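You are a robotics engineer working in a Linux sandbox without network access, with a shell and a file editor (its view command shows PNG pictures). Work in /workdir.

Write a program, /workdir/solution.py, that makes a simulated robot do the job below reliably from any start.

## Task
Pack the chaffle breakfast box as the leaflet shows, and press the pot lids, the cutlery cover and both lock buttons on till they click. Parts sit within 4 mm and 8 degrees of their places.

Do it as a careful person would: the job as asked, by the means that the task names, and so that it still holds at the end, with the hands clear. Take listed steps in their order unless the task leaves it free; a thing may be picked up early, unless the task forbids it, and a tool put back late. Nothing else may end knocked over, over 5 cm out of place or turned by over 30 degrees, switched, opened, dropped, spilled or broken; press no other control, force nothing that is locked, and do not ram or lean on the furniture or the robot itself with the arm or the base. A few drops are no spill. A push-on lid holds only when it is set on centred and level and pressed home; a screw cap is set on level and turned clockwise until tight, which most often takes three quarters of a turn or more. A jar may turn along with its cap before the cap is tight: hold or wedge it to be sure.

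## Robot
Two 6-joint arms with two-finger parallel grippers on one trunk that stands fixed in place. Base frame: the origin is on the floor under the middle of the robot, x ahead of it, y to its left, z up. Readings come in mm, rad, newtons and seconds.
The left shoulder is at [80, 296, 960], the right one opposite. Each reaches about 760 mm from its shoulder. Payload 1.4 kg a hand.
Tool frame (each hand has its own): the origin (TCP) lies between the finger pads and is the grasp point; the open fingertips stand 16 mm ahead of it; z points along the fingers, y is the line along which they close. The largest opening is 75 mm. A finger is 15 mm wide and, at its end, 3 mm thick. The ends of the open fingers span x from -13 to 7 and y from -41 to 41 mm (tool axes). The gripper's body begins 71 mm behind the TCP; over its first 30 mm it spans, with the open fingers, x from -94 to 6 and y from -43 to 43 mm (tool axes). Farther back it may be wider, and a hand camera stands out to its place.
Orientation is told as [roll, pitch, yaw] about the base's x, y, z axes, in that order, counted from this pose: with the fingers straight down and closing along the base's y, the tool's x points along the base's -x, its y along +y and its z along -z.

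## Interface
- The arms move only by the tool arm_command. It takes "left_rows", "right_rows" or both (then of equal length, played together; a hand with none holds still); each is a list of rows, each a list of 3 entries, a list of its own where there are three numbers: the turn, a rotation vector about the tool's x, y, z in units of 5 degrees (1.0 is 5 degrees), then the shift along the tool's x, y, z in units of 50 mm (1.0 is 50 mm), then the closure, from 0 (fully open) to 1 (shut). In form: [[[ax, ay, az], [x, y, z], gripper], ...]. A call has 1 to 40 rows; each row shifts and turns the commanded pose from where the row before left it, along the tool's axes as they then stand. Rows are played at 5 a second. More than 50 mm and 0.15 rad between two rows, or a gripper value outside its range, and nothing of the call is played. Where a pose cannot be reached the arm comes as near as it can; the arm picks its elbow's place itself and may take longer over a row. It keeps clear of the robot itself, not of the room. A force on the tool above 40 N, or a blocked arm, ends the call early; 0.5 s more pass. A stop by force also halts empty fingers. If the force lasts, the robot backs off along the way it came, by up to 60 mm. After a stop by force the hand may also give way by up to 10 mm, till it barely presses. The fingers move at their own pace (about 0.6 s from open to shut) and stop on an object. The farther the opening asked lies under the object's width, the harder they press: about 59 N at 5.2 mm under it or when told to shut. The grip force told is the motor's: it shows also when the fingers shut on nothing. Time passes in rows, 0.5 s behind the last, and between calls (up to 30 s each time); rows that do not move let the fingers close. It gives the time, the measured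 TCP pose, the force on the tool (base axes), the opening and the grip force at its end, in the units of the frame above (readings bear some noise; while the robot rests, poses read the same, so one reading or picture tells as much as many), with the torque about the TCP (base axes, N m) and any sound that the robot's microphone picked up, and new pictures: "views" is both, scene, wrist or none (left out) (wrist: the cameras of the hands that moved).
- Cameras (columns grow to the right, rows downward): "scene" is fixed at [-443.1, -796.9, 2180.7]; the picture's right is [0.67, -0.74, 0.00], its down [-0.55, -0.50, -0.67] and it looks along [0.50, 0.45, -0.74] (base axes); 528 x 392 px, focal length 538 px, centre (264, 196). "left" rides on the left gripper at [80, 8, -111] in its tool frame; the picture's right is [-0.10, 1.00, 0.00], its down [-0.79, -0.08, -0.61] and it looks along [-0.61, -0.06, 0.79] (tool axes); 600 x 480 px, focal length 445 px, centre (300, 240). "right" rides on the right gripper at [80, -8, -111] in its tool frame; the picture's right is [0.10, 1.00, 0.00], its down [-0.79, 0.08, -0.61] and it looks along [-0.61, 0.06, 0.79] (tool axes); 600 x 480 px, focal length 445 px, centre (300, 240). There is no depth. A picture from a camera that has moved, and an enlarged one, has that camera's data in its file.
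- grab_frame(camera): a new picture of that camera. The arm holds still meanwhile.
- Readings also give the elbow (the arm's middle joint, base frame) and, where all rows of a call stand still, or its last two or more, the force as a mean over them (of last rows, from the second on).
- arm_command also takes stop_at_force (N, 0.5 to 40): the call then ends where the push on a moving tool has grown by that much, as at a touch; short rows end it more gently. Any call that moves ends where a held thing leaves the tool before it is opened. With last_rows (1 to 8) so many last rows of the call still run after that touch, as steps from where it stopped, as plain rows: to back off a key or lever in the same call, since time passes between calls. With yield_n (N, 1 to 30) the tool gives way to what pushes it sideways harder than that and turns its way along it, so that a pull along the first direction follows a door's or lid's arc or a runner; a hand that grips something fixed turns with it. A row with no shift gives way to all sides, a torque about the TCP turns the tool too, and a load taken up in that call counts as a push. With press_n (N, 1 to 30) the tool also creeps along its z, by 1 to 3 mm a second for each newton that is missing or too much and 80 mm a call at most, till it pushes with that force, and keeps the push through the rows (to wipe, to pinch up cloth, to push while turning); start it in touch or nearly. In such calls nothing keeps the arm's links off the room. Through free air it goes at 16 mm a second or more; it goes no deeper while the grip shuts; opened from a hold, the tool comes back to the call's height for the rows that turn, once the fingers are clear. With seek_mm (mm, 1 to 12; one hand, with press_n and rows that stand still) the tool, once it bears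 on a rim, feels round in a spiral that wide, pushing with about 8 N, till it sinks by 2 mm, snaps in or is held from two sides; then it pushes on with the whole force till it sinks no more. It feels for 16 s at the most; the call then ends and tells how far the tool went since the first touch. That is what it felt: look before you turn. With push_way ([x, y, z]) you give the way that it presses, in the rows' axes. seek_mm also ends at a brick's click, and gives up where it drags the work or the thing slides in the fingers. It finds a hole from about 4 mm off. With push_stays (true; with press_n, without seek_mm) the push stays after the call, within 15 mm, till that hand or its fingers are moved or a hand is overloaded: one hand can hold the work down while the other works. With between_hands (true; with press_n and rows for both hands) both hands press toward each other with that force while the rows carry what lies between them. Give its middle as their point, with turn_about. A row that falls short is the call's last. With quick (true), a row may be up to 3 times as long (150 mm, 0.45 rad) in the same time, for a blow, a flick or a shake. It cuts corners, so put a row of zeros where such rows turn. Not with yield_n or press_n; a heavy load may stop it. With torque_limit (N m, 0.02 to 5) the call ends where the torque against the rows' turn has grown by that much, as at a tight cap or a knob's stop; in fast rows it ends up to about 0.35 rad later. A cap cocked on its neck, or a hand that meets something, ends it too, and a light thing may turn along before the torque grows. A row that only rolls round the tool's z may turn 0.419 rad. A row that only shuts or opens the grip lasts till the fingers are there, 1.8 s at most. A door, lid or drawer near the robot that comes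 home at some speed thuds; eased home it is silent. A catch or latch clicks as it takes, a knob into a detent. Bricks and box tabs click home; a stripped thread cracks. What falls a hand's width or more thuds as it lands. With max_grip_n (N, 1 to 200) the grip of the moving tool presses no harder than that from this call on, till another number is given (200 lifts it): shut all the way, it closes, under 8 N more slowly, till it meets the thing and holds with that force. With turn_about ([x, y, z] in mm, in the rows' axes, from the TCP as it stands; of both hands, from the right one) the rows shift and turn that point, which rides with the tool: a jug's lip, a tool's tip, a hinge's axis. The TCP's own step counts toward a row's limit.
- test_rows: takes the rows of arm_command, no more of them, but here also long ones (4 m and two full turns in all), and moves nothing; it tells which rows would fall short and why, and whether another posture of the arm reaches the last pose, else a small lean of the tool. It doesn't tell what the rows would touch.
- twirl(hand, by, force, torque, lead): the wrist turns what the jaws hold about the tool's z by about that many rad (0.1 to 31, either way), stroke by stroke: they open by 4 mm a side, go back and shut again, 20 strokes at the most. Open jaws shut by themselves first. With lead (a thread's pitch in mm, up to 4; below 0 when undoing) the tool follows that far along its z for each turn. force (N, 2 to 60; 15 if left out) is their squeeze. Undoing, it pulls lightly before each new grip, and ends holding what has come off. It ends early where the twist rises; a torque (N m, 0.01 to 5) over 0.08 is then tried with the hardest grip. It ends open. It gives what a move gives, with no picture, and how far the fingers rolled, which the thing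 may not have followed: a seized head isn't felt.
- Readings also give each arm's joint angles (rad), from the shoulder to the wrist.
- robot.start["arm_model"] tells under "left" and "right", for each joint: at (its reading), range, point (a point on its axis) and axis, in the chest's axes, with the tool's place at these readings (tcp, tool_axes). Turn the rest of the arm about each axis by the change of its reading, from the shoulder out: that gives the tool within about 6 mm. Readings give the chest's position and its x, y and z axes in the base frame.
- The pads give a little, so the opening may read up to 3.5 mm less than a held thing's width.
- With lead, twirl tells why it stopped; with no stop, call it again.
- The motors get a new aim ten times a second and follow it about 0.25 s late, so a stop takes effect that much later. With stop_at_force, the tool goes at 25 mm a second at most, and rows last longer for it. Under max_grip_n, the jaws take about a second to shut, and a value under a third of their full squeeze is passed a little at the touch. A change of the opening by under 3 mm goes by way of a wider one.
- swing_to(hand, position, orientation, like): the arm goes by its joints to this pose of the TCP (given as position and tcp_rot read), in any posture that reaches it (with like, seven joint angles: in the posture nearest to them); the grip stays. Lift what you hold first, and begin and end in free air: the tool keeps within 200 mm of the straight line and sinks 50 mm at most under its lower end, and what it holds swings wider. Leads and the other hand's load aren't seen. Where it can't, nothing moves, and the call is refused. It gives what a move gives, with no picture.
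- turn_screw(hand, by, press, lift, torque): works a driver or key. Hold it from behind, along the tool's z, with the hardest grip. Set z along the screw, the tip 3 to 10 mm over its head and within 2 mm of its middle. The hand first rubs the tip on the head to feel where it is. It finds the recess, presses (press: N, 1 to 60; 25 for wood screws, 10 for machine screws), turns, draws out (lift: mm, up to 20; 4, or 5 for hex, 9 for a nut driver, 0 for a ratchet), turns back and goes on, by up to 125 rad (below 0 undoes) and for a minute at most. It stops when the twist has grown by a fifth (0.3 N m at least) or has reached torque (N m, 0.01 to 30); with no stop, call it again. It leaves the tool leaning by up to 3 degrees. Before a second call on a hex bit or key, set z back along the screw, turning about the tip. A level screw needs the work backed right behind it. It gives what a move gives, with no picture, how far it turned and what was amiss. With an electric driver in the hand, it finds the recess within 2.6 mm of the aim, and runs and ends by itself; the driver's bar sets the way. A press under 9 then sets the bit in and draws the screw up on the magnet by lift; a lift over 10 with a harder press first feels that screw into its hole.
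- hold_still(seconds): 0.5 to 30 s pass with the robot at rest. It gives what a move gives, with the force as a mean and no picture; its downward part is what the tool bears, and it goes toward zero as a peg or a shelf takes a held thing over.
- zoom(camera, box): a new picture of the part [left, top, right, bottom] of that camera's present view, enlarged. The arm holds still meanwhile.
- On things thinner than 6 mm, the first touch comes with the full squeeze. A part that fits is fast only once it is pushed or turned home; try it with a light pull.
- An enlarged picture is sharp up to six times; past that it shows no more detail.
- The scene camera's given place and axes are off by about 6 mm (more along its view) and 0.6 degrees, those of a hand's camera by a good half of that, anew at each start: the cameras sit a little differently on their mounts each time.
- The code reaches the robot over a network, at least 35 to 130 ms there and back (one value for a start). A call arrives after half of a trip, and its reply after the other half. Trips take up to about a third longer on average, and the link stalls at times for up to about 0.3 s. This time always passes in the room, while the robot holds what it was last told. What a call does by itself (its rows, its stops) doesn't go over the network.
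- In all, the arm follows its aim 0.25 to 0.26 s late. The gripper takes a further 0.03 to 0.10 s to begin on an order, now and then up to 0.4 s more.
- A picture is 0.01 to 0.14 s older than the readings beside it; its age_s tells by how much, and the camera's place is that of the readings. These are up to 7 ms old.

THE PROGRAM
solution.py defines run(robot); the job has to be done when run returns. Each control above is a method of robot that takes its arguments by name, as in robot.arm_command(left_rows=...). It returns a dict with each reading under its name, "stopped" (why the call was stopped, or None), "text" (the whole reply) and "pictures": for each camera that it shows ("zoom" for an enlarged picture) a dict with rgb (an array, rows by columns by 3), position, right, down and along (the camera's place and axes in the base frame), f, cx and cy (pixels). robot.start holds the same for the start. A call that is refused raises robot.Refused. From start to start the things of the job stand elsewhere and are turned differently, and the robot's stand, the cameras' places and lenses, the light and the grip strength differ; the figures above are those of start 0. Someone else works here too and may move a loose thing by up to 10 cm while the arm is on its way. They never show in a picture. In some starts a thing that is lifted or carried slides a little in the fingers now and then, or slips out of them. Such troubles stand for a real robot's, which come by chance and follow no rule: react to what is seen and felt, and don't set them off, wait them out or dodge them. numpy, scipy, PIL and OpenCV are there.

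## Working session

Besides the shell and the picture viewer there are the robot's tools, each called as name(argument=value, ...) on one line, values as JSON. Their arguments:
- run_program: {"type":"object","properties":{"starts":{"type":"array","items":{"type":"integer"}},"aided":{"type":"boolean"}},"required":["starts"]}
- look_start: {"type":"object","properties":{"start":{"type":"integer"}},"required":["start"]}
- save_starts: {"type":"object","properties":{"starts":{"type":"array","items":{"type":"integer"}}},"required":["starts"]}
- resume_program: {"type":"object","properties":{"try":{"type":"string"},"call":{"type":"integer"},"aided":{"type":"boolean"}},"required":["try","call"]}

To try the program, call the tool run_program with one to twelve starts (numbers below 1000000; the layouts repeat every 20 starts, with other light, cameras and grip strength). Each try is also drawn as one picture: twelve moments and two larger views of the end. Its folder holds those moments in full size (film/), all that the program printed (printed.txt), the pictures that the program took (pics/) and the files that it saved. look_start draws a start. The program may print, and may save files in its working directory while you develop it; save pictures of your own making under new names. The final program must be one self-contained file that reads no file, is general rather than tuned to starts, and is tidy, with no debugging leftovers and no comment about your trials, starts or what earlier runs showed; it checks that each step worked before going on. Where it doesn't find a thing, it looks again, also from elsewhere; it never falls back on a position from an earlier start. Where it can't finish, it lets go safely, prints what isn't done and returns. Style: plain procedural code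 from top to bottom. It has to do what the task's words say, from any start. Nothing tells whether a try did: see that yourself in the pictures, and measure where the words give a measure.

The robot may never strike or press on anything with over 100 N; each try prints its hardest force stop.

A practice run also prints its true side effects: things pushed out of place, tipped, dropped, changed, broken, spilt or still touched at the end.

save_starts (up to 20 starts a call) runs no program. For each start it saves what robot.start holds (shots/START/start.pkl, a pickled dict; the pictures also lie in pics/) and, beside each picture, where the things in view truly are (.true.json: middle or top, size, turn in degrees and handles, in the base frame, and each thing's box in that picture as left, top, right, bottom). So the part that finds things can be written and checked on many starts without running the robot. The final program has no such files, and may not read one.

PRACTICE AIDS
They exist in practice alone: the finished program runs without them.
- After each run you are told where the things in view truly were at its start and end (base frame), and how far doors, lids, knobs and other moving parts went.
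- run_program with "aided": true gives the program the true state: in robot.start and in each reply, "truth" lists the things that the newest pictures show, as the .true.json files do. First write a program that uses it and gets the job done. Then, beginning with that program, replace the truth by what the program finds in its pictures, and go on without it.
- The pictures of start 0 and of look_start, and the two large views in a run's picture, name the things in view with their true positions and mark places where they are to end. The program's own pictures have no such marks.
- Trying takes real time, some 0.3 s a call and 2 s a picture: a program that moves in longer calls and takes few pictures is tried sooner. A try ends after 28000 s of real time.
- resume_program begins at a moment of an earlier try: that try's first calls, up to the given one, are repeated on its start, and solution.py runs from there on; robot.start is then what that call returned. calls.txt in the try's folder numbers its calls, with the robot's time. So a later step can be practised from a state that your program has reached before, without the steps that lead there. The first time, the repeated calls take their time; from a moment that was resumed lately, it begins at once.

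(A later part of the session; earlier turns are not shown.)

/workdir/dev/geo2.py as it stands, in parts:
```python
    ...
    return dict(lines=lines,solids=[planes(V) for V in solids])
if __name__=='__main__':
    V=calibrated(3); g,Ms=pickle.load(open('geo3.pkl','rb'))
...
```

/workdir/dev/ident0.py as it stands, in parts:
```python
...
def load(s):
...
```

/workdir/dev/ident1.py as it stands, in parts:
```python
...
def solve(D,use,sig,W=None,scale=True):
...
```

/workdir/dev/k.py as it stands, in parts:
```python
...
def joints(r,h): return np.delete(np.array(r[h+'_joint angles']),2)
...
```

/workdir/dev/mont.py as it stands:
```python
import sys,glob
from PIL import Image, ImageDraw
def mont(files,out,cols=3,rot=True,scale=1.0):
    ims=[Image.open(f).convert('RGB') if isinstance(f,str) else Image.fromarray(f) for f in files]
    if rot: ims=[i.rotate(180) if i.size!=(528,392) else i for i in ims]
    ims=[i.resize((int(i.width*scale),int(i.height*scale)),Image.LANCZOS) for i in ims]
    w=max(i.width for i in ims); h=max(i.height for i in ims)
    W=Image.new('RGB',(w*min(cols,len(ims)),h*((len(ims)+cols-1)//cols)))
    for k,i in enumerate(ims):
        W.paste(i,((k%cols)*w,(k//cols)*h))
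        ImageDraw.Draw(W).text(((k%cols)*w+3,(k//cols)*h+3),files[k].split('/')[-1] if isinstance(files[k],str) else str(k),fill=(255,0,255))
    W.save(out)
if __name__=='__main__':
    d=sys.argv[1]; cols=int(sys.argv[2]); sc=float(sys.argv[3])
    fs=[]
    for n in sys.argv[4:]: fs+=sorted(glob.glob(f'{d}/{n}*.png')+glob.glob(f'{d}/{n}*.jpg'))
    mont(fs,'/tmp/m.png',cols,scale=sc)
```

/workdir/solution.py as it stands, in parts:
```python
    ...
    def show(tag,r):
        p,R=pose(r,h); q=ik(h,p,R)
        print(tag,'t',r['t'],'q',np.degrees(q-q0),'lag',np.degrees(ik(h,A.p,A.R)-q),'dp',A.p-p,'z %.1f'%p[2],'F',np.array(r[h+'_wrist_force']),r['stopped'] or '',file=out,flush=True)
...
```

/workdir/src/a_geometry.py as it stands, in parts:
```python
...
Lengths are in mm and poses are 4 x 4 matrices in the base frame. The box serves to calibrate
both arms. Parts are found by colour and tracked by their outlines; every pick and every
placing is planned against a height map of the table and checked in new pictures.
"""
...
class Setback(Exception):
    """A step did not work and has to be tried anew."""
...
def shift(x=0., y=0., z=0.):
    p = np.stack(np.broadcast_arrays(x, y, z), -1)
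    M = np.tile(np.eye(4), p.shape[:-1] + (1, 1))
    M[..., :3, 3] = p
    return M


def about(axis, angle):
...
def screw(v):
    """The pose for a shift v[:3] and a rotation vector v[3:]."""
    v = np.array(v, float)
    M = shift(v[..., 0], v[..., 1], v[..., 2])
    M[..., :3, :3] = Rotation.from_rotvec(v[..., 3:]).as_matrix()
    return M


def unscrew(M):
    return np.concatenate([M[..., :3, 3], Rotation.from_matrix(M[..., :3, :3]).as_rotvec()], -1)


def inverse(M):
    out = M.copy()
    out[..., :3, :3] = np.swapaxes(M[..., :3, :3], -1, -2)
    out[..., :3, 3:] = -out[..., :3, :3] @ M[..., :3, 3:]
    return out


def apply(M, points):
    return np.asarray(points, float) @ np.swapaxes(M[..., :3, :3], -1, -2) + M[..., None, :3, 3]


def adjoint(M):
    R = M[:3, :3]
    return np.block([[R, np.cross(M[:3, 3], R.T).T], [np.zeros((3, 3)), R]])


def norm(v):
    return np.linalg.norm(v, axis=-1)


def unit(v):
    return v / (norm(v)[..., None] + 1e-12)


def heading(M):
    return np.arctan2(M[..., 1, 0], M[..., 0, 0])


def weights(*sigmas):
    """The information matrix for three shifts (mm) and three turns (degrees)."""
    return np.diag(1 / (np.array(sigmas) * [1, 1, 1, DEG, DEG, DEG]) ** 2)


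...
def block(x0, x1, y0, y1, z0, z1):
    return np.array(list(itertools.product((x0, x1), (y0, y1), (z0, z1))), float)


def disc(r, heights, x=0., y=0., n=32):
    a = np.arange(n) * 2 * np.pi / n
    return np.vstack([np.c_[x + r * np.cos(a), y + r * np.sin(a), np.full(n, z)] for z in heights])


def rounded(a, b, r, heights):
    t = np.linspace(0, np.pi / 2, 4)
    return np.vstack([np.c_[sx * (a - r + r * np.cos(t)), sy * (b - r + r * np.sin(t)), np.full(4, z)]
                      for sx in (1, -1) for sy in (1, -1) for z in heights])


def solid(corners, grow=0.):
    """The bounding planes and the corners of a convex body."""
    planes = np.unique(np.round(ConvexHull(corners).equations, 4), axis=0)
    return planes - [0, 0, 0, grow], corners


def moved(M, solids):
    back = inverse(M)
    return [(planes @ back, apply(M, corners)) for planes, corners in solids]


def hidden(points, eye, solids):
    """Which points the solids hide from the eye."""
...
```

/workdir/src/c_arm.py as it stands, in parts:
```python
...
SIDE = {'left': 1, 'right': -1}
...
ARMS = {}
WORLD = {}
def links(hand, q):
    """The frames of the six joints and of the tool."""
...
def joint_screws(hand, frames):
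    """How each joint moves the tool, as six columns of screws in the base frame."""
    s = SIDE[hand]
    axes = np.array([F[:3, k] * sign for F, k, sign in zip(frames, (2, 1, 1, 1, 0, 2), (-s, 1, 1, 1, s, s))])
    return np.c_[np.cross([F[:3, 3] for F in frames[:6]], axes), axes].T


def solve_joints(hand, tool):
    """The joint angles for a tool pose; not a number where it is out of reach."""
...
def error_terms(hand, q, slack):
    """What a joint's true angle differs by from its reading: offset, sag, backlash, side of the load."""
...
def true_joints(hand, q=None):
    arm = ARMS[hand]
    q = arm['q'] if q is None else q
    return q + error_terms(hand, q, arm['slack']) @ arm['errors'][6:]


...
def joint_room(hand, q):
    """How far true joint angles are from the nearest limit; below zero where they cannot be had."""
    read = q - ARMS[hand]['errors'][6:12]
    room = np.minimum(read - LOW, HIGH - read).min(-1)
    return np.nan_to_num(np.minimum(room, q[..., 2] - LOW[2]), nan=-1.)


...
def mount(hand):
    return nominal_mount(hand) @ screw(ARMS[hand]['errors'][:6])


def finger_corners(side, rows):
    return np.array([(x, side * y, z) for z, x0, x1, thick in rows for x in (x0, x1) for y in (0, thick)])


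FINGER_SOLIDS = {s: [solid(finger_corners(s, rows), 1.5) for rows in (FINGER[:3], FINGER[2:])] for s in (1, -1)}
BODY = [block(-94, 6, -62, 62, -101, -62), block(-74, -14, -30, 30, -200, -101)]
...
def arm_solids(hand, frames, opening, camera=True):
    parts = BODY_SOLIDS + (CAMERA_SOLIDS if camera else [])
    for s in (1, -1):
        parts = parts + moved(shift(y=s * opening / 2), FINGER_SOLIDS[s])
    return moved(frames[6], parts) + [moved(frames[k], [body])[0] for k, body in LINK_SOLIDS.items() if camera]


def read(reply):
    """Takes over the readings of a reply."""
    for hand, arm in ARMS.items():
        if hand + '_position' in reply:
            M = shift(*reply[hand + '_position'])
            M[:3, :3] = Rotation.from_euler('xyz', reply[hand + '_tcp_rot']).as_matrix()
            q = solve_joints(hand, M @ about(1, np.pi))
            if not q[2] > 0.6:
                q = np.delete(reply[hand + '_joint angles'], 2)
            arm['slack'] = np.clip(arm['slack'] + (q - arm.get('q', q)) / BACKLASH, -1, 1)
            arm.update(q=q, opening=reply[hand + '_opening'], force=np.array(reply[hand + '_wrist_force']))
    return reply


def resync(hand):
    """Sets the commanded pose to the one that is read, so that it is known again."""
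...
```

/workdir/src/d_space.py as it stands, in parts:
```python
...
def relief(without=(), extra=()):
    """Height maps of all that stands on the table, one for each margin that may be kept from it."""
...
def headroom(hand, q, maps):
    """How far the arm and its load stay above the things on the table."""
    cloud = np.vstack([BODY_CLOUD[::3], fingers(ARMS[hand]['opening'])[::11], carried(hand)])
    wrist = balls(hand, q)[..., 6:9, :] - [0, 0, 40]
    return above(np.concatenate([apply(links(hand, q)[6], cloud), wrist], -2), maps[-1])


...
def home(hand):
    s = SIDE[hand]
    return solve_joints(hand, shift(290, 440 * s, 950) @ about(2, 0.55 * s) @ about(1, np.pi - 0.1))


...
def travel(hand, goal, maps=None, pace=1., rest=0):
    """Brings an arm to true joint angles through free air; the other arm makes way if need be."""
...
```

View /tmp/m.png

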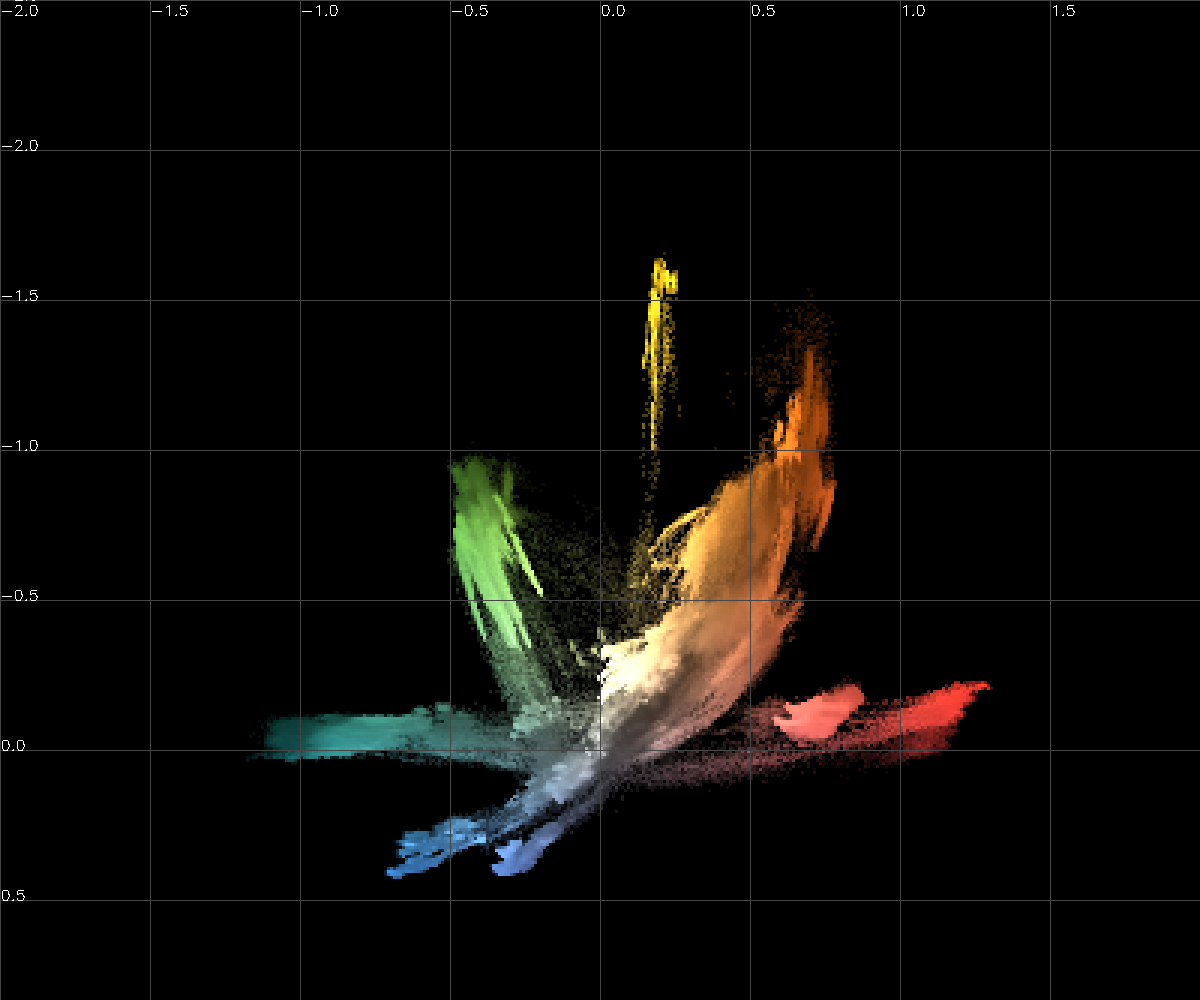

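```bash
cd /workdir/src && cat > b_models.py <<'E'

# ---------------------------------------------------------------- what the parts look like

# Hue (degrees) and strength are measured from the table's own colour; brightness is on a log scale.
COLOURS = {      # hue from, to; strength from, to; brightness from
    'table': (-360, 720, -1, 0.085, 3.9), 'white': (5, 110, 0.1, 0.45, 4.35), 'green': (85, 135, 0.4, 9, 0),
    'teal': (150, 190, 0.3, 9, 0), 'blue': (190, 235, 0.3, 9, 0), 'pale blue': (180, 250, 0.09, 0.4, 4.3),
    'yellow': (66, 90, 0.9, 9, 0), 'orange': (42, 66, 1.1, 9, 0), 'golden': (48, 68, 0.8, 1.4, 0),
    'brown': (22, 44, 0.5, 1.15, 0), 'red': (-8, 20, 0.6, 9, 0)}


def kind(colour, pieces, outlines=None, **more):
    """A part of convex pieces, each of corners and a radius that rounds it, standing on its origin."""
    ball = np.vstack([np.eye(3), -np.eye(3)])
    hull = np.vstack([corners if r < 0.6 else (corners[:, None] + ball * r).reshape(-1, 3) for corners, r in pieces])
    hull = hull[ConvexHull(hull).vertices]
    directions = unit(np.array([d for d in itertools.product((-3, -1, 0, 1, 3), repeat=3) if any(d)], float))
    size = np.ptp(hull, axis=0)
    few = hull[np.unique((hull @ (directions / size).T).argmax(0))]
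    cloud = np.vstack([few] + [(few + np.roll(few, k, 0)) / 2 for k in (1, 3)])
    return dict(colour=colour, solids=[solid(corners, r - 0.3) for corners, r in pieces], hull=few, cloud=cloud,
                outlines=outlines or [(corners, r, colour) for corners, r in pieces], size=size,
                middle=(hull.min(0) + hull.max(0)) / 2, **more)


def slot(x, y, length, gap, thick, top):
    """Two ribs with chamfered tops, running along x."""
    section = [(gap / 2, 3), (gap / 2 + thick, 3), (gap / 2 + thick, top), (gap / 2 + thick - 0.4, top), (gap / 2, top - 3.7)]
    return [np.array([(x + e * length / 2, y + s * v, z) for e in (1, -1) for v, z in section]) for s in (1, -1)]


FLOOR, RIM = 3., 61.3
CHAFFLE_ROWS, SAUSAGE_ROWS, RINGS, PINS = (26, -2, -30, -58), (-28, -62), (29.6, 81.7), (-123.6, 123.6)


def box_kind():
    a, b, wall = 111.5, 83., 2.5
    ribs = [rib for y in CHAFFLE_ROWS for rib in slot(-55.3, y, 50.3, 15.5, 2.4, 18)]
    ribs += [rib for y in SAUSAGE_ROWS for rib in slot(55.6, y, 40, 22.1, 2.4, 12)]
    for s, y in ((-1, 48), (1, -5)):
        ribs += slot(s * 17.2, y, 17.6, 4, 2.9, 18) + slot(s * (a - wall - 3.2), y, 6.4, 4, 2.9, 55.2)
        ribs += [rib[:, [1, 0, 2]] for rib in slot(s * (b - wall - 3.2), 0, 6.4, 4, 2.9, 55.2)]
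    tabs = [block(s * (a - 1), s * 133.4, -12.8, 12.8, 54.5, RIM - 1.1) for s in (1, -1)]
    pins = [disc(1.9, (RIM + 0.5, 74.5), x, n=12) for x in PINS]
    shell = rounded(a - 1, b - 1, 6, (1, RIM - 1))
    outlines = [(shell, 1, 'white'), (rounded(a - wall, b - wall, 4, (RIM - 0.5,)), 0, None)]
    outlines += [(disc(23.3, (2.4, 10), x, 38.5), 0, colour) for x, colour in zip(RINGS, ('orange', 'pale blue'))]
    outlines += [(tab, 1, 'white') for tab in tabs] + [(pin, 1, None) for pin in pins] + [(rib, 0, None) for rib in ribs]
    walls = [block(-a + 2, a - 2, s * (b - wall), s * (b - 0.2), 0.5, RIM - 0.5) for s in (1, -1)]
    walls += [block(s * (a - wall), s * (a - 0.2), -b + 2, b - 2, 0.5, RIM - 0.5) for s in (1, -1)]
    pieces = [(c, 0) for c in walls + ribs + [block(-a + 2, a - 2, -b + 2, b - 2, 0.5, 1.8)]] + [(c, 1) for c in tabs + pins]
    return {**kind('white', pieces, outlines), 'hull': rounded(a, b, 0, (0, RIM))[::4].repeat(1, 0) * 0 + block(-a, a, -b, b, 0, RIM)[0] * 0 + block(-a, a, -b, b, 0, RIM)}


KINDS = {'box': box_kind()}

E
python3 - <<'E'
import re
p='/workdir/src/b_models.py'; s=open(p).read()
s=s.replace("rounded(a, b, 0, (0, RIM))[::4].repeat(1, 0) * 0 + block(-a, a, -b, b, 0, RIM)[0] * 0 + ","")
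open(p,'w').write(s)
E
cat > e_vision.py <<'E'

# ---------------------------------------------------------------- seeing

def colour_tables():
    a, b, light = np.meshgrid((np.arange(192) - 96) / 48, (np.arange(192) - 120) / 48, 3 + np.arange(16) / 6, indexing='ij')
    hue, strength = (np.arctan2(-b, a) / DEG + 60) % 360 - 60, np.hypot(a, b)

    def within(v, low, high, soft):
        return np.clip(np.minimum(v - low, high - v) / soft + 0.5, 0, 1)
    return {name: (within(hue, h0, h1, 5) * within(np.log(strength + 0.05), np.log(max(s0 + 0.05, 1e-3)), np.log(s1 + 0.05), 0.2)
                   * within(light, l0, 9, 0.3)).astype(np.float32).ravel() for name, (h0, h1, s0, s1, l0) in COLOURS.items()}


COLOUR_TABLES = colour_tables()


def make_view(hand, picture):
    """A picture with its camera's pose, its colour codes and what of the robot stands in it."""
    arm = ARMS[hand]
    rgb = picture['rgb'].astype(np.float32)
    logs = np.log(cv2.GaussianBlur(rgb, (0, 0), 0.9) + 10)
    a, b, light = logs[..., 0] - logs[..., 1], logs[..., 2] - logs[..., 1], logs @ np.float32([0.33, 0.34, 0.33])
    table = (abs(b - a - 0.2) < 0.11) & (abs(a + b) < 0.16) & (light > 4.35) & (light < 5.2)
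    if table.mean() > 0.1 and len(arm['casts']) < 15:
        arm['casts'].append((np.median(a[table]), np.median(b[table])))
    cast = np.median(arm['casts'] or [(-0.1, 0.09)], 0)
    i, j, k = (np.clip(v + 0.5, 0, n - 1).astype(np.int32) for v, n in
               (((a - cast[0]) * 48 + 96, 192), ((b - cast[1]) * 48 + 120, 192), ((light - 3) * 6, 16)))
    view = dict(hand=hand, soft=cv2.GaussianBlur(np.sqrt(rgb + 4) * 8, (0, 0), 0.7), codes=(i * 192 + j) * 16 + k, maps={},
                f=picture['f'], centre=np.array([picture['cx'], picture['cy']]) - 0.5,
                states={h: (a['q'].copy(), a['slack'].copy(), a['opening']) for h, a in ARMS.items()})
    return pose_view(view)


def pose_view(view):
    """Sets a view's pose, and the robot in it, by the present calibration."""
    view['robot'] = []
    for hand, (q, slack, opening) in view['states'].items():
        frames = links(hand, q + error_terms(hand, q, slack) @ ARMS[hand]['errors'][6:])
        view['robot'] += arm_solids(hand, frames, opening, hand != view['hand'])
        if hand == view['hand']:
            view['pose'] = frames[6] @ mount(hand)
    return view


def take(hand):
    return make_view(hand, read(WORLD['robot'].grab_frame(camera=hand))['pictures'][hand])


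def colour_map(view, colour):
    return COLOUR_TABLES[colour][view['codes']]


def pixels(view, points):
    """Where points in the camera's frame appear."""
    return points[..., :2] / np.maximum(points[..., 2:], 1) * view['f'] + view['centre']


def paint(view, solids):
    """The mask of the pixels that solids cover."""
    mask = np.zeros(view['codes'].shape, np.uint8)
    back = inverse(view['pose'])
    for _, corners in solids:
        X = apply(back, corners)
        ahead, behind = X[X[:, 2] >= 20], X[X[:, 2] < 20]
        if len(ahead):
            t = (ahead[:, None, 2:] - 20) / (ahead[:, None, 2:] - behind[:, 2:])
            X = np.vstack([ahead, (ahead[:, None] + t * (behind - ahead[:, None])).reshape(-1, 3)])
            cv2.fillConvexPoly(mask, cv2.convexHull(pixels(view, X).round().astype(np.int32)), 1)
    return mask


def solids_of(parts):
    return [s for p in parts for s in moved(p['pose'], KINDS[p['kind']]['solids'])]


def outline(view, pose, shape, blockers, spacing=5):
    """Visible points of a part's outlines: place on the part, normal in the picture, radius, colour."""
    M = inverse(view['pose']) @ pose
    found = []
    for corners, r, colour in shape['outlines']:
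        X = apply(M, corners)
        if X[:, 2].min() < 15:
            continue
        u = pixels(view, X)
        start = cv2.convexHull(u.astype(np.float32), returnPoints=False)[:, 0]
        end = np.roll(start, -1)
        side = u[end] - u[start]
        length = norm(side) + 1e-9
        done = np.r_[0, np.cumsum(length)]
        s = np.arange(spacing / 2, done[-1], spacing)
        k = np.searchsorted(done, s) - 1
        t, near, far = (s - done[k]) / length[k], X[start[k], 2], X[end[k], 2]
        t = t * near / (t * near + (1 - t) * far)
        found.append(np.c_[corners[start[k]] + t[:, None] * (corners[end[k]] - corners[start[k]]),
                           side[k, 1] / length[k], -side[k, 0] / length[k], np.full(len(s), r),
                           np.full(len(s), list(COLOURS).index(colour) if colour else -1)])
    points = np.vstack(found + [np.zeros((0, 7))])
    X = apply(M, points[:, :3])
    X[:, :2] += points[:, 3:5] * points[:, 5:6]
    inside = (abs(pixels(view, X) - [299.5, 239.5]) < [295, 235]).all(1)
    points, X, eye = points[inside], apply(view['pose'], X[inside]), view['pose'][:3, 3]
    return points[~hidden(X, eye, moved(pose, shape['solids']) + view['robot'] + blockers)]


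def linearised(view, pose, points):
    """Where outline points appear, and how they move along their normals when the part moves."""
    M = inverse(view['pose']) @ pose
    X, n = apply(M, points[:, :3]), points[:, 3:5]
    w = X[:, :2] / X[:, 2:]
    across = (w * n).sum(1)
    swell = points[:, 5] * view['f'] * np.sqrt((1 + (w * w).sum(1)) * (1 + across ** 2)) / norm(X)
    g = (np.c_[n, -across] * view['f'] / X[:, 2:]) @ M[:3, :3]
    return pixels(view, X) + n * swell[:, None], np.c_[g, np.cross(points[:, :3], g)]


def edges(view, u, points, reach):
    """The way from each point to the likeliest edge along its normal (px), and its weight."""
    n, t = points[:, 3:5], np.arange(-reach - 3, reach + 4)
    line = (u[:, None] + t[:, None] * n[:, None]).astype(np.float32)
    aside = (1.5 * n[:, None, ::-1] * [-1, 1]).astype(np.float32)
    profile = sum(cv2.remap(view['soft'], line + k * aside, None, cv2.INTER_LINEAR, borderMode=cv2.BORDER_REPLICATE)
                  for k in (-1, 0, 1)) / 3
    slope = norm(profile[:, 3:-1] - profile[:, 1:-3]) / 2
    g = slope[:, 1:-1]
    score = np.where((g >= slope[:, :-2]) & (g > slope[:, 2:]), np.minimum(g, 8 + 0.1 * g), 0)
    codes = view['codes'][np.clip(line[..., 1] + 0.5, 0, 479).astype(int), np.clip(line[..., 0] + 0.5, 0, 599).astype(int)]
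    belongs = np.ones(g.shape)
    for index in np.unique(points[points[:, 6] >= 0, 6]):
        these = points[:, 6] == index
        p = COLOUR_TABLES[list(COLOURS)[int(index)]][codes[these]]
        inner = np.max([p[:, :-6], p[:, 1:-5], p[:, 2:-4]], 0)
        belongs[these] = 0.1 + 0.9 * inner * (1 - 0.3 * (p[:, 5:-1] + p[:, 6:]))
    score = score * belongs * np.exp(-(t[3:-3] / reach) ** 2)
    k, i = score.argmax(1), np.arange(len(u))
    before, peak, after = slope[i, k], slope[i, k + 1], slope[i, k + 2]
    way = t[k + 3] + np.clip(0.5 * (before - after) / (before - 2 * peak + after - 1e-9), -0.5, 0.5)
    return way, np.clip((peak - 1) / 3, 0, 1) * (score[i, k] > 0) * np.minimum(1, 2.5 * belongs[i, k])


def track(shape, pose, views, prior, reaches=(8, 5, 3, 2, 2), blockers=(), centre=None):
    """Fits a part's outlines to the edges in the views. The prior holds it near the centre pose.

    Returns the pose, the information that the pictures give about it, the share of the outline that
    lies on edges, and the number of points that were to be seen.
    """
    centre = pose if centre is None else centre
    information, support, count, sets = np.zeros((6, 6)), 0., 0, []
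    for turn, reach in enumerate(reaches):
        if turn % 3 == 0:
            sets = [(view, outline(view, pose, shape, list(blockers))) for view in views]
            sets = [(view, points) for view, points in sets if len(points) > 3]
        if not sets:
            return pose, np.zeros((6, 6)), 0., 0
        rows = []
        for view, points in sets:
            u, J = linearised(view, pose, points)
            rows.append(np.c_[J, np.transpose(edges(view, u, points, reach))])
        rows = np.vstack(rows)
        J, way, weight = rows[:, :6], rows[:, 6], rows[:, 7]
        offset, step = unscrew(inverse(centre) @ pose), np.zeros(6)
        for width in (0.7, 0.35, 0.25, 0.25):
            w = weight / (1 + ((way - J @ step) / (reach * width)) ** 2) / (0.45 * reach) ** 2
            information = J.T @ (J * w[:, None])
            step = np.linalg.solve(information + prior, J.T @ (w * way) - prior @ offset)
        pose = pose @ screw(step)
        support, count = (weight * (abs(way - J @ step) < 1)).mean(), len(way)
    return pose, information, support, count


COMPASS = np.float32([np.cos(np.arange(20) * np.pi / 10), np.sin(np.arange(20) * np.pi / 10)])


def overlap(view, maps, shape, poses):
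    """How well a part at each pose fills a patch of its colour and ends where that ends."""
    colour, seen = maps
    X = apply(inverse(view['pose']) @ poses, shape['hull'])
    u = pixels(view, X).astype(np.float32)
    each = np.arange(len(u))[:, None]
    corners = u[each, (u @ COMPASS).argmax(1)]
    sides = np.roll(corners, -1, 1) - corners
    length = norm(sides) + 1e-6
    done = np.cumsum(length, 1)
    s = (np.arange(28, dtype=np.float32) + 0.5) / 28 * done[:, -1:]
    k = (done[:, None] < s[..., None]).sum(2)
    along = sides[each, k] / length[each, k, None]
    rim = corners[each, k] + along * (s - done[each, k] + length[each, k])[..., None]
    middle, out = rim.mean(1, keepdims=True), along[..., ::-1] * np.float32([1, -1])
    total = 0.
    for scale, margin, gain in ((0.3, 0, 0.25), (0.65, 0, 0.35), (0.92, 0, 0.4), (1.03, 2.5, -0.35), (1.14, 4, -0.25)):
        p = middle + (rim - middle) * scale + out * margin + 1.5
        at = np.clip(p[..., 1], 0, 481).astype(int), np.clip(p[..., 0], 0, 601).astype(int)
        total = total + gain * (seen[at] * (colour[at] - (0.3 if gain > 0 else 0))).mean(1)
    return np.where(X[..., 2].min(1) > 30, total, 0)


def hunting_maps(view, shape, blockers=()):
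    colour = sum(colour_map(view, name) for name in (shape['colour'],) + shape.get('also', ()))
    seen = 1 - paint(view, view['robot'] + list(blockers))
    return np.pad(np.minimum(colour, 1), 1), np.pad(seen, 1)


def hunt(shape, poses, views, maps, spread, rounds=6, keep=12):
    """Improves candidate poses by trial; the columns of spread are the moves that are tried."""
    scores = np.zeros(0)
    for turn in range(rounds + 1):
        scores = sum(overlap(view, m, shape, poses) for view, m in zip(views, maps))
        best = np.argsort(-scores)[:keep]
        if turn == rounds:
            return poses[best], scores[best]
        moves = RANDOM.normal(size=(len(best), 20, spread.shape[1])) @ spread.T * 0.65 ** turn
        moves[:, 0] = 0
        poses = (poses[best, None] @ screw(moves.reshape(-1, 6)).reshape(len(best), 20, 4, 4)).reshape(-1, 4, 4)


def on_plane(view, u, z):
    """The points at height z that pixels show."""
    rays = np.c_[(np.reshape(u, (-1, 2)) - view['centre']) / view['f'], np.ones(np.size(u) // 2)] @ view['pose'][:3, :3].T
    eye = view['pose'][:3, 3]
    return eye + rays * ((z - eye[2]) / np.minimum(rays[:, 2], -0.05))[:, None]


# ---------------------------------------------------------------- calibrating on the box

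ERROR_SIGMAS = np.r_[[3.] * 3, np.repeat([0.45, 2.5, 0.2, 0.08, 0.12], [3, 6, 6, 6, 6]) * DEG]
ERROR_SIGMAS[13:15] = 0.04 * DEG, 0.1 * DEG
ERROR_MEANS = np.r_[np.zeros(18), -BACKLASH * [1, 0, 0, 0, 1, 1], np.zeros(6)]
SIGHTINGS = []


def camera_model(hand, q, slack):
    """The camera's pose, and how it moves (base frame) with the arm's errors and with its joints."""
    terms = error_terms(hand, q, slack)
    frames = links(hand, q + terms @ ARMS[hand]['errors'][6:])
    camera, screws = frames[6] @ mount(hand), joint_screws(hand, frames)
    return camera, np.c_[adjoint(camera), screws @ terms], screws


def calibrate(rounds=3):
    """Fits both arms' errors, and each place that the box has stood at, to all sightings of it."""
    spots = WORLD['spots']
    n = len(ERROR_SIGMAS)
    for _ in range(rounds):
        H = np.zeros((2 * n + 6 * len(spots),) * 2)
        g = np.zeros(len(H))
        for k, arm in enumerate(ARMS.values()):
            H[k * n:k * n + n, k * n:k * n + n] = np.diag(ERROR_SIGMAS ** -2)
            g[k * n:k * n + n] = (ERROR_MEANS - arm['errors']) / ERROR_SIGMAS ** 2
        for k, spot in enumerate(spots):
            at, flat = slice(2 * n + 6 * k, 2 * n + 6 * k + 6), weights(300, 300, 0.5, 0.05, 0.05, 90)
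            H[at, at] = flat
            g[at] = flat @ unscrew(inverse(spot) @ shift(*spot[:2, 3], TABLE) @ about(2, heading(spot)))
        for hand, q, slack, k, seen, spread in SIGHTINGS:
            camera, by_errors, by_joints = camera_model(hand, q, slack)
            local = adjoint(inverse(spots[k]))
            miss = unscrew(inverse(spots[k]) @ camera @ seen)
            J = np.zeros((6, len(H)))
            first = list(ARMS).index(hand) * n
            J[:, first:first + n], J[:, 2 * n + 6 * k:2 * n + 6 * k + 6] = -local @ by_errors, np.eye(6)
            W = np.linalg.inv(spread + (local @ by_joints) @ (local @ by_joints).T * (0.05 * DEG) ** 2)
            W = W / (1 + miss @ W @ miss / 20)
            H, g = H + J.T @ W @ J, g + J.T @ W @ miss
        step = np.linalg.solve(H, g)
        for k, arm in enumerate(ARMS.values()):
            arm['errors'] = arm['errors'] + step[k * n:k * n + n]
        spots[:] = [spot @ screw(v) for spot, v in zip(spots, step[2 * n:].reshape(-1, 6))]
    WORLD['box']['pose'] = spots[-1]


def note_sighting(view, pose, information):
    spread = 3 * np.linalg.inv(information + weights(30, 30, 30, 10, 10, 10)) + np.linalg.inv(weights(0.2, 0.2, 0.3, 0.1, 0.1, 0.05))
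    q, slack, _ = view['states'][view['hand']]
    SIGHTINGS.append((view['hand'], q, slack, len(WORLD['spots']) - 1, inverse(view['pose']) @ pose, spread))


def search_box(view, near=None, blockers=()):
    """Looks for the box in one view whose pose may be some degrees off; returns the best fit."""
    shape = KINDS['box']
    maps = hunting_maps(view, {**shape, 'also': ('orange', 'pale blue')})
    if near is None:
        rows, columns = np.nonzero(cv2.erode(maps[0] * maps[1], np.ones((9, 9)))[::4, ::4] > 0.5)
        if len(rows) < 30:
            return None
        k = RANDOM.integers(len(rows), size=2500)
        x, y, _ = on_plane(view, np.c_[columns[k], rows[k]] * 4., TABLE + 30).T
        poses = shift(x, y, TABLE) @ about(2, RANDOM.uniform(0, np.pi, len(k)))
    else:
        poses = near @ screw(RANDOM.normal(size=(500, 6)) * [22, 22, 5, 0.02, 0.02, 0.08])
    order = np.argsort(-overlap(view, maps, shape, poses))[:150]
    poses, fits = poses[order], []
    for _ in range(5 if near is None else 2):
        if not len(poses):
            break
        alike = (norm(poses[:, :2, 3] - poses[0, :2, 3]) < 45) & (abs(np.sin(heading(poses) - heading(poses[0]))) < 0.4)
        pose = hunt(shape, poses[alike], [view], [maps], np.diag([12, 12, 8, 0.035, 0.035, 0.08]), keep=8)[0][0]
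        poses = poses[~alike]
        coarse = {**shape, 'outlines': shape['outlines'][:1]}
        pose = track(coarse, pose, [view], weights(30, 30, 15, 3, 3, 8), (18, 14, 10, 8, 6, 4), blockers)[0]
        for flip in (0, np.pi) if near is None else (0,):
            fits.append(track(shape, pose @ about(2, flip), [view], weights(10, 10, 10, 2, 2, 3), (7, 5, 4, 3, 2, 2), blockers))
        if max(fit[2] * (fit[3] > 200) for fit in fits) > 0.65:
            break
    return max(fits, key=lambda fit: fit[2] * min(fit[3], 300))

E
cat > /workdir/dev/build.py <<'E'
import glob
src=''.join(open(f).read() for f in sorted(glob.glob('/workdir/src/[a-z]_*.py')))
open('/workdir/dev/core.py','w').write(src.rstrip()+'\n')
E
cd ../dev; python3 build.py; cat > u.py <<'E'
import os; os.environ['OMP_NUM_THREADS']='1'; os.environ['OPENBLAS_NUM_THREADS']='1'
import core
from core import *
import pickle,time
from mont import mont
cv2.setNumThreads(1)
np.set_printoptions(precision=2, suppress=True, linewidth=200)
def reset():
    ARMS.clear(); SIGHTINGS.clear(); PARTS.clear(); WORLD.clear()
    for h in SIDE: ARMS[h]=dict(slack=np.zeros(6),errors=ERROR_MEANS.copy(),casts=[],sag=np.zeros(6),closure=0.,part=None)
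    WORLD.update(heard=0,spots=[],box=dict(kind='box',pose=None,hand=None))
def rgb_of(view): return view['rgb'] if 'rgb' in view else np.clip((view['soft']/8)**2-4,0,255).astype(np.uint8)
def draw(view,items,s=1.,im=None,blockers=()):
    if im is None: im=cv2.resize(rgb_of(view),None,fx=s,fy=s,interpolation=cv2.INTER_CUBIC)
    for shape,pose,*col in items:
        P=outline(view,pose,shape,list(blockers),3)
        for p in linearised(view,pose,P)[0]: cv2.circle(im,tuple(int(round(a)) for a in ((p+.5)*s-.5)*16),10,col[0] if col else (255,0,255),-1,cv2.LINE_AA,4)
    return im
E
cat > t3.py <<'E'
from u import *
import sys
for s in (1,3,4,7,8):
    reset(); log=pickle.load(open(f'/workdir/runs/007_start{s}/log.pkl','rb')); out=[]; t0=time.time(); ims=[]
    for h,p,R,r in log[::1]:
        read(r)
        if p is None or not r.get('pictures') or RANDOM.random()>.3: continue
        v=make_view(h,r['pictures'][h]); f=search_box(v)
        out.append(f'{f[2]:.2f}/{f[3]}({f[0][0,3]:.0f},{f[0][1,3]:.0f},{heading(f[0])/DEG:.0f})')
        if f[2]<.55: ims.append(draw(v,[(KINDS['box'],f[0])])); ims.append(np.dstack([colour_map(v,'white')*255,paint(v,v['robot'])*100,colour_map(v,'table')*255]).astype(np.uint8))
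    print(s,(time.time()-t0)/len(out),' '.join(out))
    if ims: mont(ims[:8],f'/tmp/m{s}.png',4,scale=.8)
E
python3 t3.py
```

```text
1 0.5680108410971505 0.32/720(573,-13,-90) 0.67/730(570,9,-90) 0.67/830(574,6,-90) 0.69/634(573,9,-90) 0.19/804(630,34,-0) 0.65/698(572,11,-90) 0.15/701(657,32,173) 0.32/609(630,50,-91) 0.18/855(568,3,-71) 0.25/892(608,46,179) 0.68/599(576,13,-91) 0.17/779(622,23,-127) 0.77/826(578,14,-91) 0.77/742(577,7,-91)
3 0.5333170550210136 0.79/897(550,-50,-85) 0.72/795(550,-49,-86) 0.72/674(546,-48,-86) 0.76/795(548,-53,-86) 0.27/842(553,-74,94) 0.12/146(920,247,-68) 0.71/909(550,-47,-86) 0.78/874(556,-31,-88) 0.16/803(617,-41,-95) 0.20/906(590,4,0) 0.78/697(553,-14,-88) 0.77/975(558,-32,-88) 0.52/583(568,-52,-89) 0.71/845(562,-32,-88)
4 0.897205417806452 0.54/656(567,-6,-90) 0.73/899(571,2,-91) 0.69/898(569,-2,-91) 0.80/834(559,-11,-91) 0.68/806(564,12,-91) 0.35/878(587,14,-91) 0.71/645(565,11,-91) 0.21/870(574,41,-102) 0.25/799(589,15,-82) 0.67/664(556,22,-91) 0.71/861(562,11,-91)
7 0.9767806096510454 0.18/733(569,15,-67) 0.73/735(552,-5,-91) 0.80/869(550,1,-91) 0.80/746(550,-4,-92) 0.34/728(564,-33,89) 0.16/825(578,-10,57) 0.19/842(571,-8,-110) 0.18/847(633,-14,140) 0.45/811(567,7,-88) 0.80/723(568,6,-86) 0.76/749(568,9,-86)
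8 0.46663243430001394 0.77/920(562,4,-83) 0.73/696(553,-3,-84) 0.22/625(633,14,-25) 0.73/848(560,7,-83) 0.68/654(556,3,-83) 0.74/870(557,3,-83) 0.80/792(553,-2,-83) 0.76/819(555,2,-83) 0.77/770(551,1,-84) 0.17/881(640,5,-12) 0.75/720(542,3,-86) 0.48/78(1192,23,-133) 0.27/741(537,49,-86) 0.73/808(543,7,-85)
```

View /tmp/m7.png

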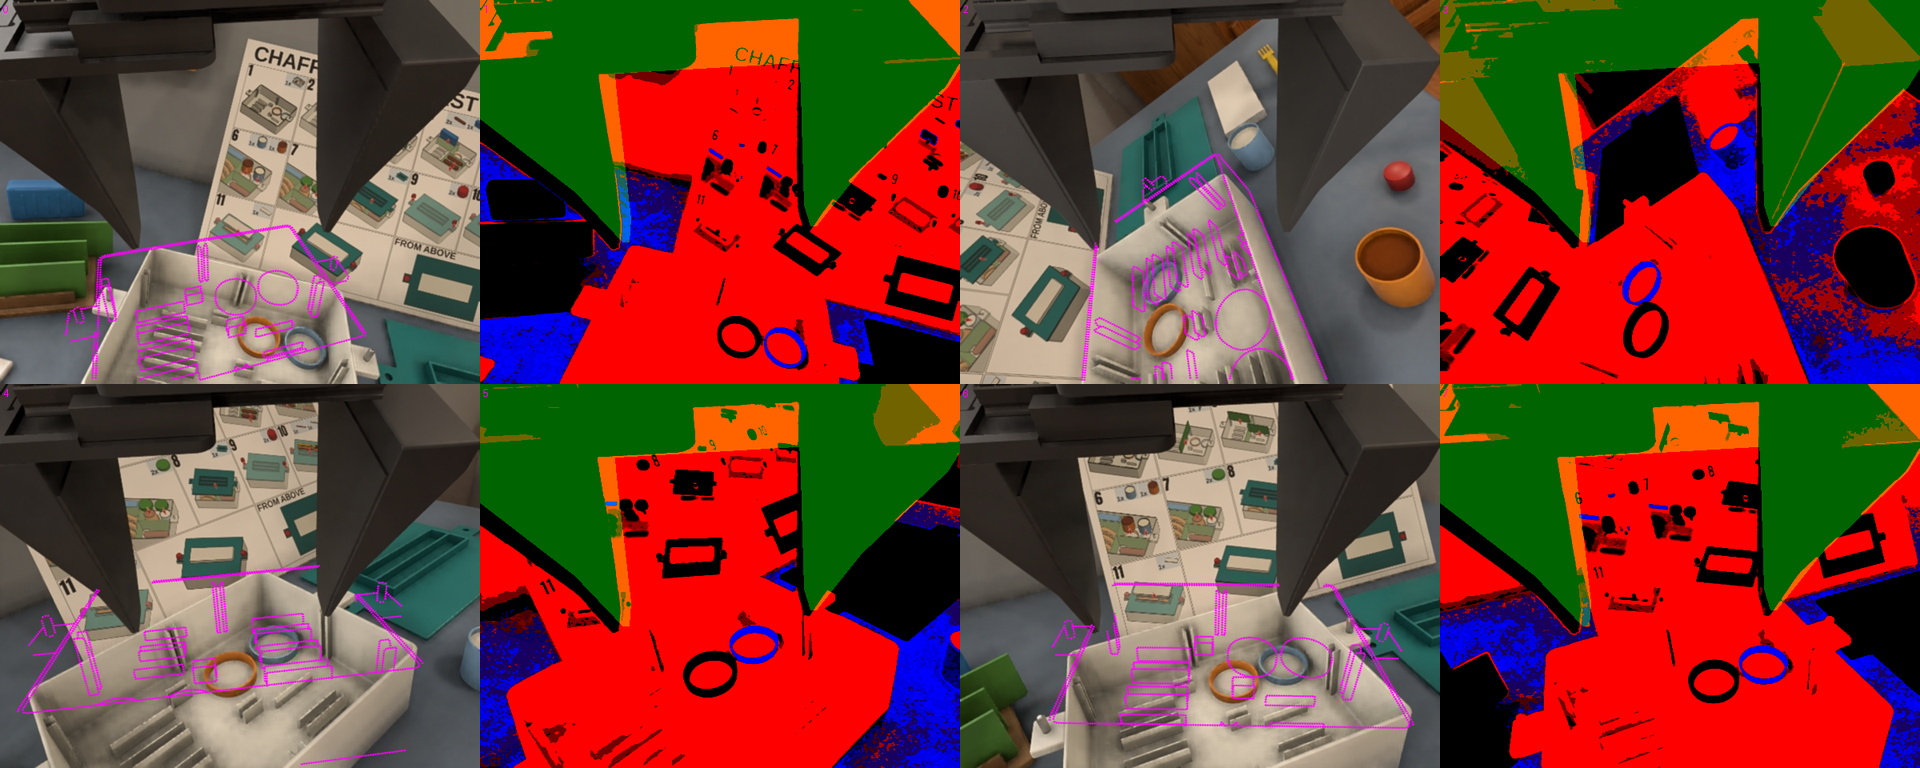

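```bash
cd /workdir/src && df -h /workdir | tail -1 && python3 - <<'E'
p='e_vision.py'; s=open(p).read()
old=s[s.index("    table = (abs(b - a - 0.2)"):s.index("    i, j, k = (np.clip")]
new='''    cast, chroma = np.array([-0.1, 0.09]), np.stack([a, b], -1)[::4, ::4][abs(light[::4, ::4] - 4.8) < 0.4]
    for _ in range(6):
        table = chroma[norm(chroma - cast) < 0.07]
        cast = table.mean(0) if len(table) > 50 else cast
    if len(table) > 2000 and len(arm['casts']) < 25:
        arm['casts'].append(cast)
    cast = np.median(arm['casts'] or [cast], 0)
'''
s=s.replace(old,new); open(p,'w').write(s)
p='b_models.py'; s=open(p).read()
s=s.replace("'white': (5, 110, 0.1, 0.45, 4.35)","'white': (5, 110, 0.115, 0.45, 4.5)"); open(p,'w').write(s)
p='c_arm.py'; s=open(p).read()
s=s.replace("solid(finger_corners(s, rows), 1.5)","solid(finger_corners(s, rows), 1.5)"); open(p,'w').write(s)
E
cat > f_looking.py <<'E'

# ---------------------------------------------------------------- choosing where to look from

FOCAL = 445.


def camera_choices(hand, targets, distances, maps, count=1500):
    """Joint angles from which the hand's camera has one of the targets in the free part of its picture."""
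    targets = np.reshape(targets, (-1, 3))
    targets = targets[RANDOM.integers(len(targets), size=count)]
    toward = np.arctan2(targets[:, 1] - 300 * SIDE[hand], targets[:, 0] - 60)
    yaw, lean, roll, column, row, distance = RANDOM.uniform([-1, -0.35, -1.7, 230, 80, distances[0]],
                                                            [1, 0.9, 1.7, 370, 190, distances[1]], (count, 6)).T
    tools = about(2, toward + yaw) @ about(1, -lean) @ about(2, roll) @ about(1, np.pi)
    spot = apply(mount(hand), unit(np.c_[column - 300, row - 240, np.full(count, FOCAL)]) * distance[:, None])
    tools[:, :3, 3] = targets - (tools[:, :3, :3] @ spot[..., None])[..., 0]
    q = solve_joints(hand, tools)
    q = q[(joint_room(hand, q) > 0.06) & (q[:, 2] > 0.7) & (tools[:, 0, 3] > 190)]
    return q[headroom(hand, q, maps) > 22]


def planned_view(hand, q):
    """The view that the camera would have, without a picture."""
    frames = links(hand, q)
    return dict(hand=hand, pose=frames[6] @ mount(hand), f=FOCAL, centre=np.array([299.5, 239.5]), codes=np.empty((480, 600), bool),
                robot=arm_solids(hand, frames, ARMS[hand]['opening'], False))


def in_sight(hand, q, points):
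    """Which points lie in the picture beside the fingers, and the rays to them, for each set of joint angles."""
    view = planned_view(hand, home(hand))
    free = np.pad(cv2.erode(1 - paint(view, view['robot']), np.ones((15, 15)))[8:-8, 8:-8], 8)
    cameras = links(hand, q)[6] @ mount(hand)
    u = np.clip(pixels(view, apply(inverse(cameras), points)), 0, [599, 479]).astype(int)
    return free[u[..., 1], u[..., 0]] > 0, points - cameras[:, None, :3, 3]


def effort(hand, q):
    return abs(q - true_joints(hand)).max(-1)


def look_from(hand, choices, maps):
    """A picture from the first of the choices that the arm can get to."""
    for q in choices[:6]:
        try:
            travel(hand, q, maps, rest=1)
            return take(hand)
        except Setback:
            pass
    raise Setback(f'the {hand} camera has no place to look from')


def find_box():
    """Looks over the table with either hand until the box is seen."""
    maps = relief()
    for y in (-50, -300, 200, -50, -450, 350) * 3:
        hand = 'left' if y + RANDOM.uniform(-150, 150) > 0 else 'right'
        q = camera_choices(hand, (520, y, TABLE), (400, 520), maps)
        around = block(440, 640, y - 200, y + 200, TABLE, TABLE + 60)
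        seen, rays = in_sight(hand, q, np.vstack([around, (around + around.mean(0)) / 2]))
        view = look_from(hand, q[np.argsort(-seen.mean(1) + unit(rays)[..., 2].mean(1))], maps)
        fit = search_box(view)
        if fit and fit[2] > 0.58 and fit[3] > 300:
            WORLD['spots'].append(fit[0])
            note_sighting(view, *fit[:2])
            calibrate()
            return
    raise Setback('the box is not to be seen')


def calibrate_arm(hand, wanted=9):
    """Sights the box from postures that differ as much as may be."""
    maps, box, done = relief(), WORLD['box'], [home(hand)]
    for _ in range(2 * wanted):
        if sum(s[0] == hand for s in SIGHTINGS) >= wanted:
            return
        corners = apply(box['pose'], KINDS['box']['hull'])
        q = camera_choices(hand, corners.mean(0), (270, 560), maps, 2500)
        seen, rays = in_sight(hand, q, corners)
        sight = seen.mean(1) * (unit(rays)[..., 2].mean(1) < -0.5)
        q = q[sight >= min(0.85, np.sort(sight)[-20:][0])]
        novelty = norm((q[:, None] - done) * [1.5, 1, 0.7, 1, 1.3, 0.8]).min(1)
        view = look_from(hand, q[np.argsort(0.25 * effort(hand, q) - novelty)], maps)
        done.append(true_joints(hand))
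        fit = track(KINDS['box'], box['pose'], [view], weights(10, 10, 10, 2, 2, 2), (12, 8, 6, 4, 3, 2, 2))
        if fit[2] < 0.58:
            fit = search_box(view, box['pose'])
        if fit[2] < 0.55:
            fit = search_box(view) or fit
        if fit[2] > 0.55 and fit[3] > 200:
            if norm(fit[0][:3, 3] - box['pose'][:3, 3]) > (15 if sum(s[0] == hand for s in SIGHTINGS) > 3 else 70):
                WORLD['spots'].append(fit[0])
            note_sighting(view, *fit[:2])
            calibrate()


def survey(low, high, times=2):
    """Pictures that show each spot of a stretch of the table so many times."""
    maps, views = relief(), []
    x, y = np.meshgrid(np.arange(low[0], high[0], 30), np.arange(low[1], high[1], 30))
    spots = np.c_[x.ravel(), y.ravel(), np.full(x.size, TABLE + 15)]
    need = np.full(len(spots), float(times))
    for hand in SIDE:
        own = spots[:, 1] * SIDE[hand] > -150
        q = camera_choices(hand, spots[own], (330, 500), maps, 2500) if own.any() else []
        if not len(q):
            continue
        seen, rays = in_sight(hand, q, spots)
        seen = seen * np.clip((620 - norm(rays)) / 120, 0, 1) * np.clip((-unit(rays)[..., 2] - 0.42) / 0.2, 0, 1)
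        share = np.where((spots[:, 1] * SIDE[hand] > -40) | (hand == 'right'), 1, 0.1)
        while len(views) < 24:
            gain = np.minimum(seen, need) @ share
            if gain.max() < min(22, 0.12 * len(spots)):
                break
            views.append(look_from(hand, q[np.argsort(-gain / (1 + 0.15 * effort(hand, q)))], maps))
            alike = norm(q - true_joints(hand))
            need = np.maximum(need - seen[alike.argmin()], 0)
            seen[alike < 0.5] = 0
    return views


def begin(robot):
    """Sets up what is known before anything has been seen, and brings both arms home."""
    for known in (ARMS, WORLD, PARTS, SIGHTINGS):
        known.clear()
    for hand in SIDE:
        ARMS[hand] = dict(slack=np.zeros(6), errors=ERROR_MEANS.copy(), casts=[], sag=np.zeros(6), closure=0., part=None)
    x = ORIGIN[0] + np.arange(MAP_SIZE[0], dtype=np.float32)
    unknown = np.tile(TABLE + np.clip(100 + 2 * (x[:, None] - 620), 100, 300), MAP_SIZE[1])
    WORLD.update(robot=robot, heard=0, spots=[], box=dict(kind='box', pose=None, hand=None), fixtures=unknown.astype(np.float32))
    PARTS.append(WORLD['box'])
    read(robot.start)
    for hand in SIDE:
        resync(hand)
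    for hand in SIDE:
        travel(hand, home(hand))

E
cd ../dev; python3 build.py; cat >> u.py <<'E'
LOG=[]
def record(keep=True):
    """log every picture (png) with arm states and truth"""
    orig=core.make_view; oread=core.read
    def rd(reply):
        if 'truth' in reply: WORLD['truth']=reply['truth']
        WORLD['t']=reply.get('t',WORLD.get('t'))
        return oread(reply)
    def mv(hand,pic):
        v=orig(hand,pic); v['n']=len(LOG)
        e=dict(hand=hand,f=pic['f'],cx=pic['cx'],cy=pic['cy'],png=cv2.imencode('.png',pic['rgb'],[cv2.IMWRITE_PNG_COMPRESSION,1])[1],states=v['states'],truth=WORLD.get('truth'),tag=WORLD.get('tag'),t=WORLD.get('t'))
        LOG.append(None)
        with open('views.pkl','ab') as f: pickle.dump(e,f)
        return v
    core.make_view=mv; core.read=rd
def entries(d):
    out=[]
    with open(d+'/views.pkl','rb') as f:
        while True:
            try: out.append(pickle.load(f))
            except EOFError: return out
def view_of(e):
    for h,(q,sl,o) in e['states'].items(): ARMS[h].update(q=q,slack=sl,opening=o)
    rgb=cv2.imdecode(e['png'],1); v=core.make_view(e['hand'],dict(rgb=rgb,f=e['f'],cx=e['cx'],cy=e['cy'])); v['rgb']=rgb
    return v
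def save_state(name='state.pkl'):
    pickle.dump((ARMS,{k:v for k,v in WORLD.items() if k!='robot'},PARTS,SIGHTINGS),open(name,'wb'))
def load_state(name):
    a,w,p,s=pickle.load(open(name,'rb')); ARMS.clear(); ARMS.update(a); WORLD.update(w); PARTS[:]=p; SIGHTINGS[:]=s
def show_cal():
    for h,a in ARMS.items(): e=a['errors']; print(h,sum(s[0]==h for s in SIGHTINGS),e[:3],*np.degrees(e[3:6])[None],*np.degrees(e[6:]).reshape(-1,6))
    for B in WORLD['spots']: print('box',B[:3,3],round(heading(B)/DEG,2))
E
cat > ../solution.py <<'E'
import sys; sys.path.insert(0,'/workdir/dev')
from u import *
def run(robot):
    record(); t0=time.time()
    begin(robot); WORLD['tag']='find'
    find_box(); WORLD['tag']='cal'; print('found',len(LOG),WORLD['t'])
    for h in ('right','left'):
        calibrate_arm(h); travel(h,home(h))
    print('cal',len(LOG),WORLD['t']); show_cal()
    y=WORLD['box']['pose'][1,3]; WORLD['tag']='survey'
    V=survey((260,y-520),(830,y+600)); print('survey',len(V),WORLD['t'],'real',time.time()-t0,'cpu',time.process_time())
    save_state()
E
cat > fake.py <<'E'
from u import *
class Refused(Exception): pass
class Fake:
    Refused=Refused
    def __init__(s,n):
        s.start=pickle.load(open(f'/workdir/shots/{n}/start.pkl','rb')); s.M={}; s.t=0; s.op={h:75 for h in SIDE}
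        for h in SIDE: s.M[h]=links(h,np.delete(s.start[h+'_joint angles'],2))[6]
    def rep(s):
        r=dict(t=s.t,stopped=None,text='',pictures=s.start['pictures'])
        for h in SIDE:
            M=s.M[h]@about(1,np.pi); r.update({h+'_position':M[:3,3],h+'_tcp_rot':Rotation.from_matrix(M[:3,:3]).as_euler('xyz'),h+'_joint angles':np.insert(solve_joints(h,s.M[h]),2,0),h+'_opening':s.op[h],h+'_wrist_force':[0,0,0]})
        return r
    def swing_to(s,**k): return s.rep()
    def grab_frame(s,camera): return s.rep()
    def arm_command(s,**k):
        for h in SIDE:
            for a,p,g in k.get(h+'_rows',[]):
                assert np.linalg.norm(p)<=1 and np.linalg.norm(a)*5*DEG<=.15,(a,p)
                s.M[h]=s.M[h]@screw(np.r_[np.array(p)*50,np.array(a)*5*DEG]); s.t+=.2; s.op[h]=75*(1-g)
        s.t+=.6; return s.rep()
if __name__=='__main__':
    r=Fake(3); t0=time.time(); begin(r); find_box(); print(r.t,time.time()-t0); show_cal()
    calibrate_arm('right',2); print(r.t,time.time()-t0)
    V=survey((260,-560),(830,550)); print(len(V),r.t,time.time()-t0)
E
python3 fake.py
```

```text
/dev/vda        252G  2.3G   79G   3% /Traceback (most recent call last):
  File "/workdir/dev/fake.py", line 22, in <module>
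    r=Fake(3); t0=time.time(); begin(r); find_box(); print(r.t,time.time()-t0); show_cal()
                                         ~~~~~~~~^^
  File "/workdir/dev/core.py", line 949, in find_box
    raise Setback('the box is not to be seen')
core.Setback: the box is not to be seen
```

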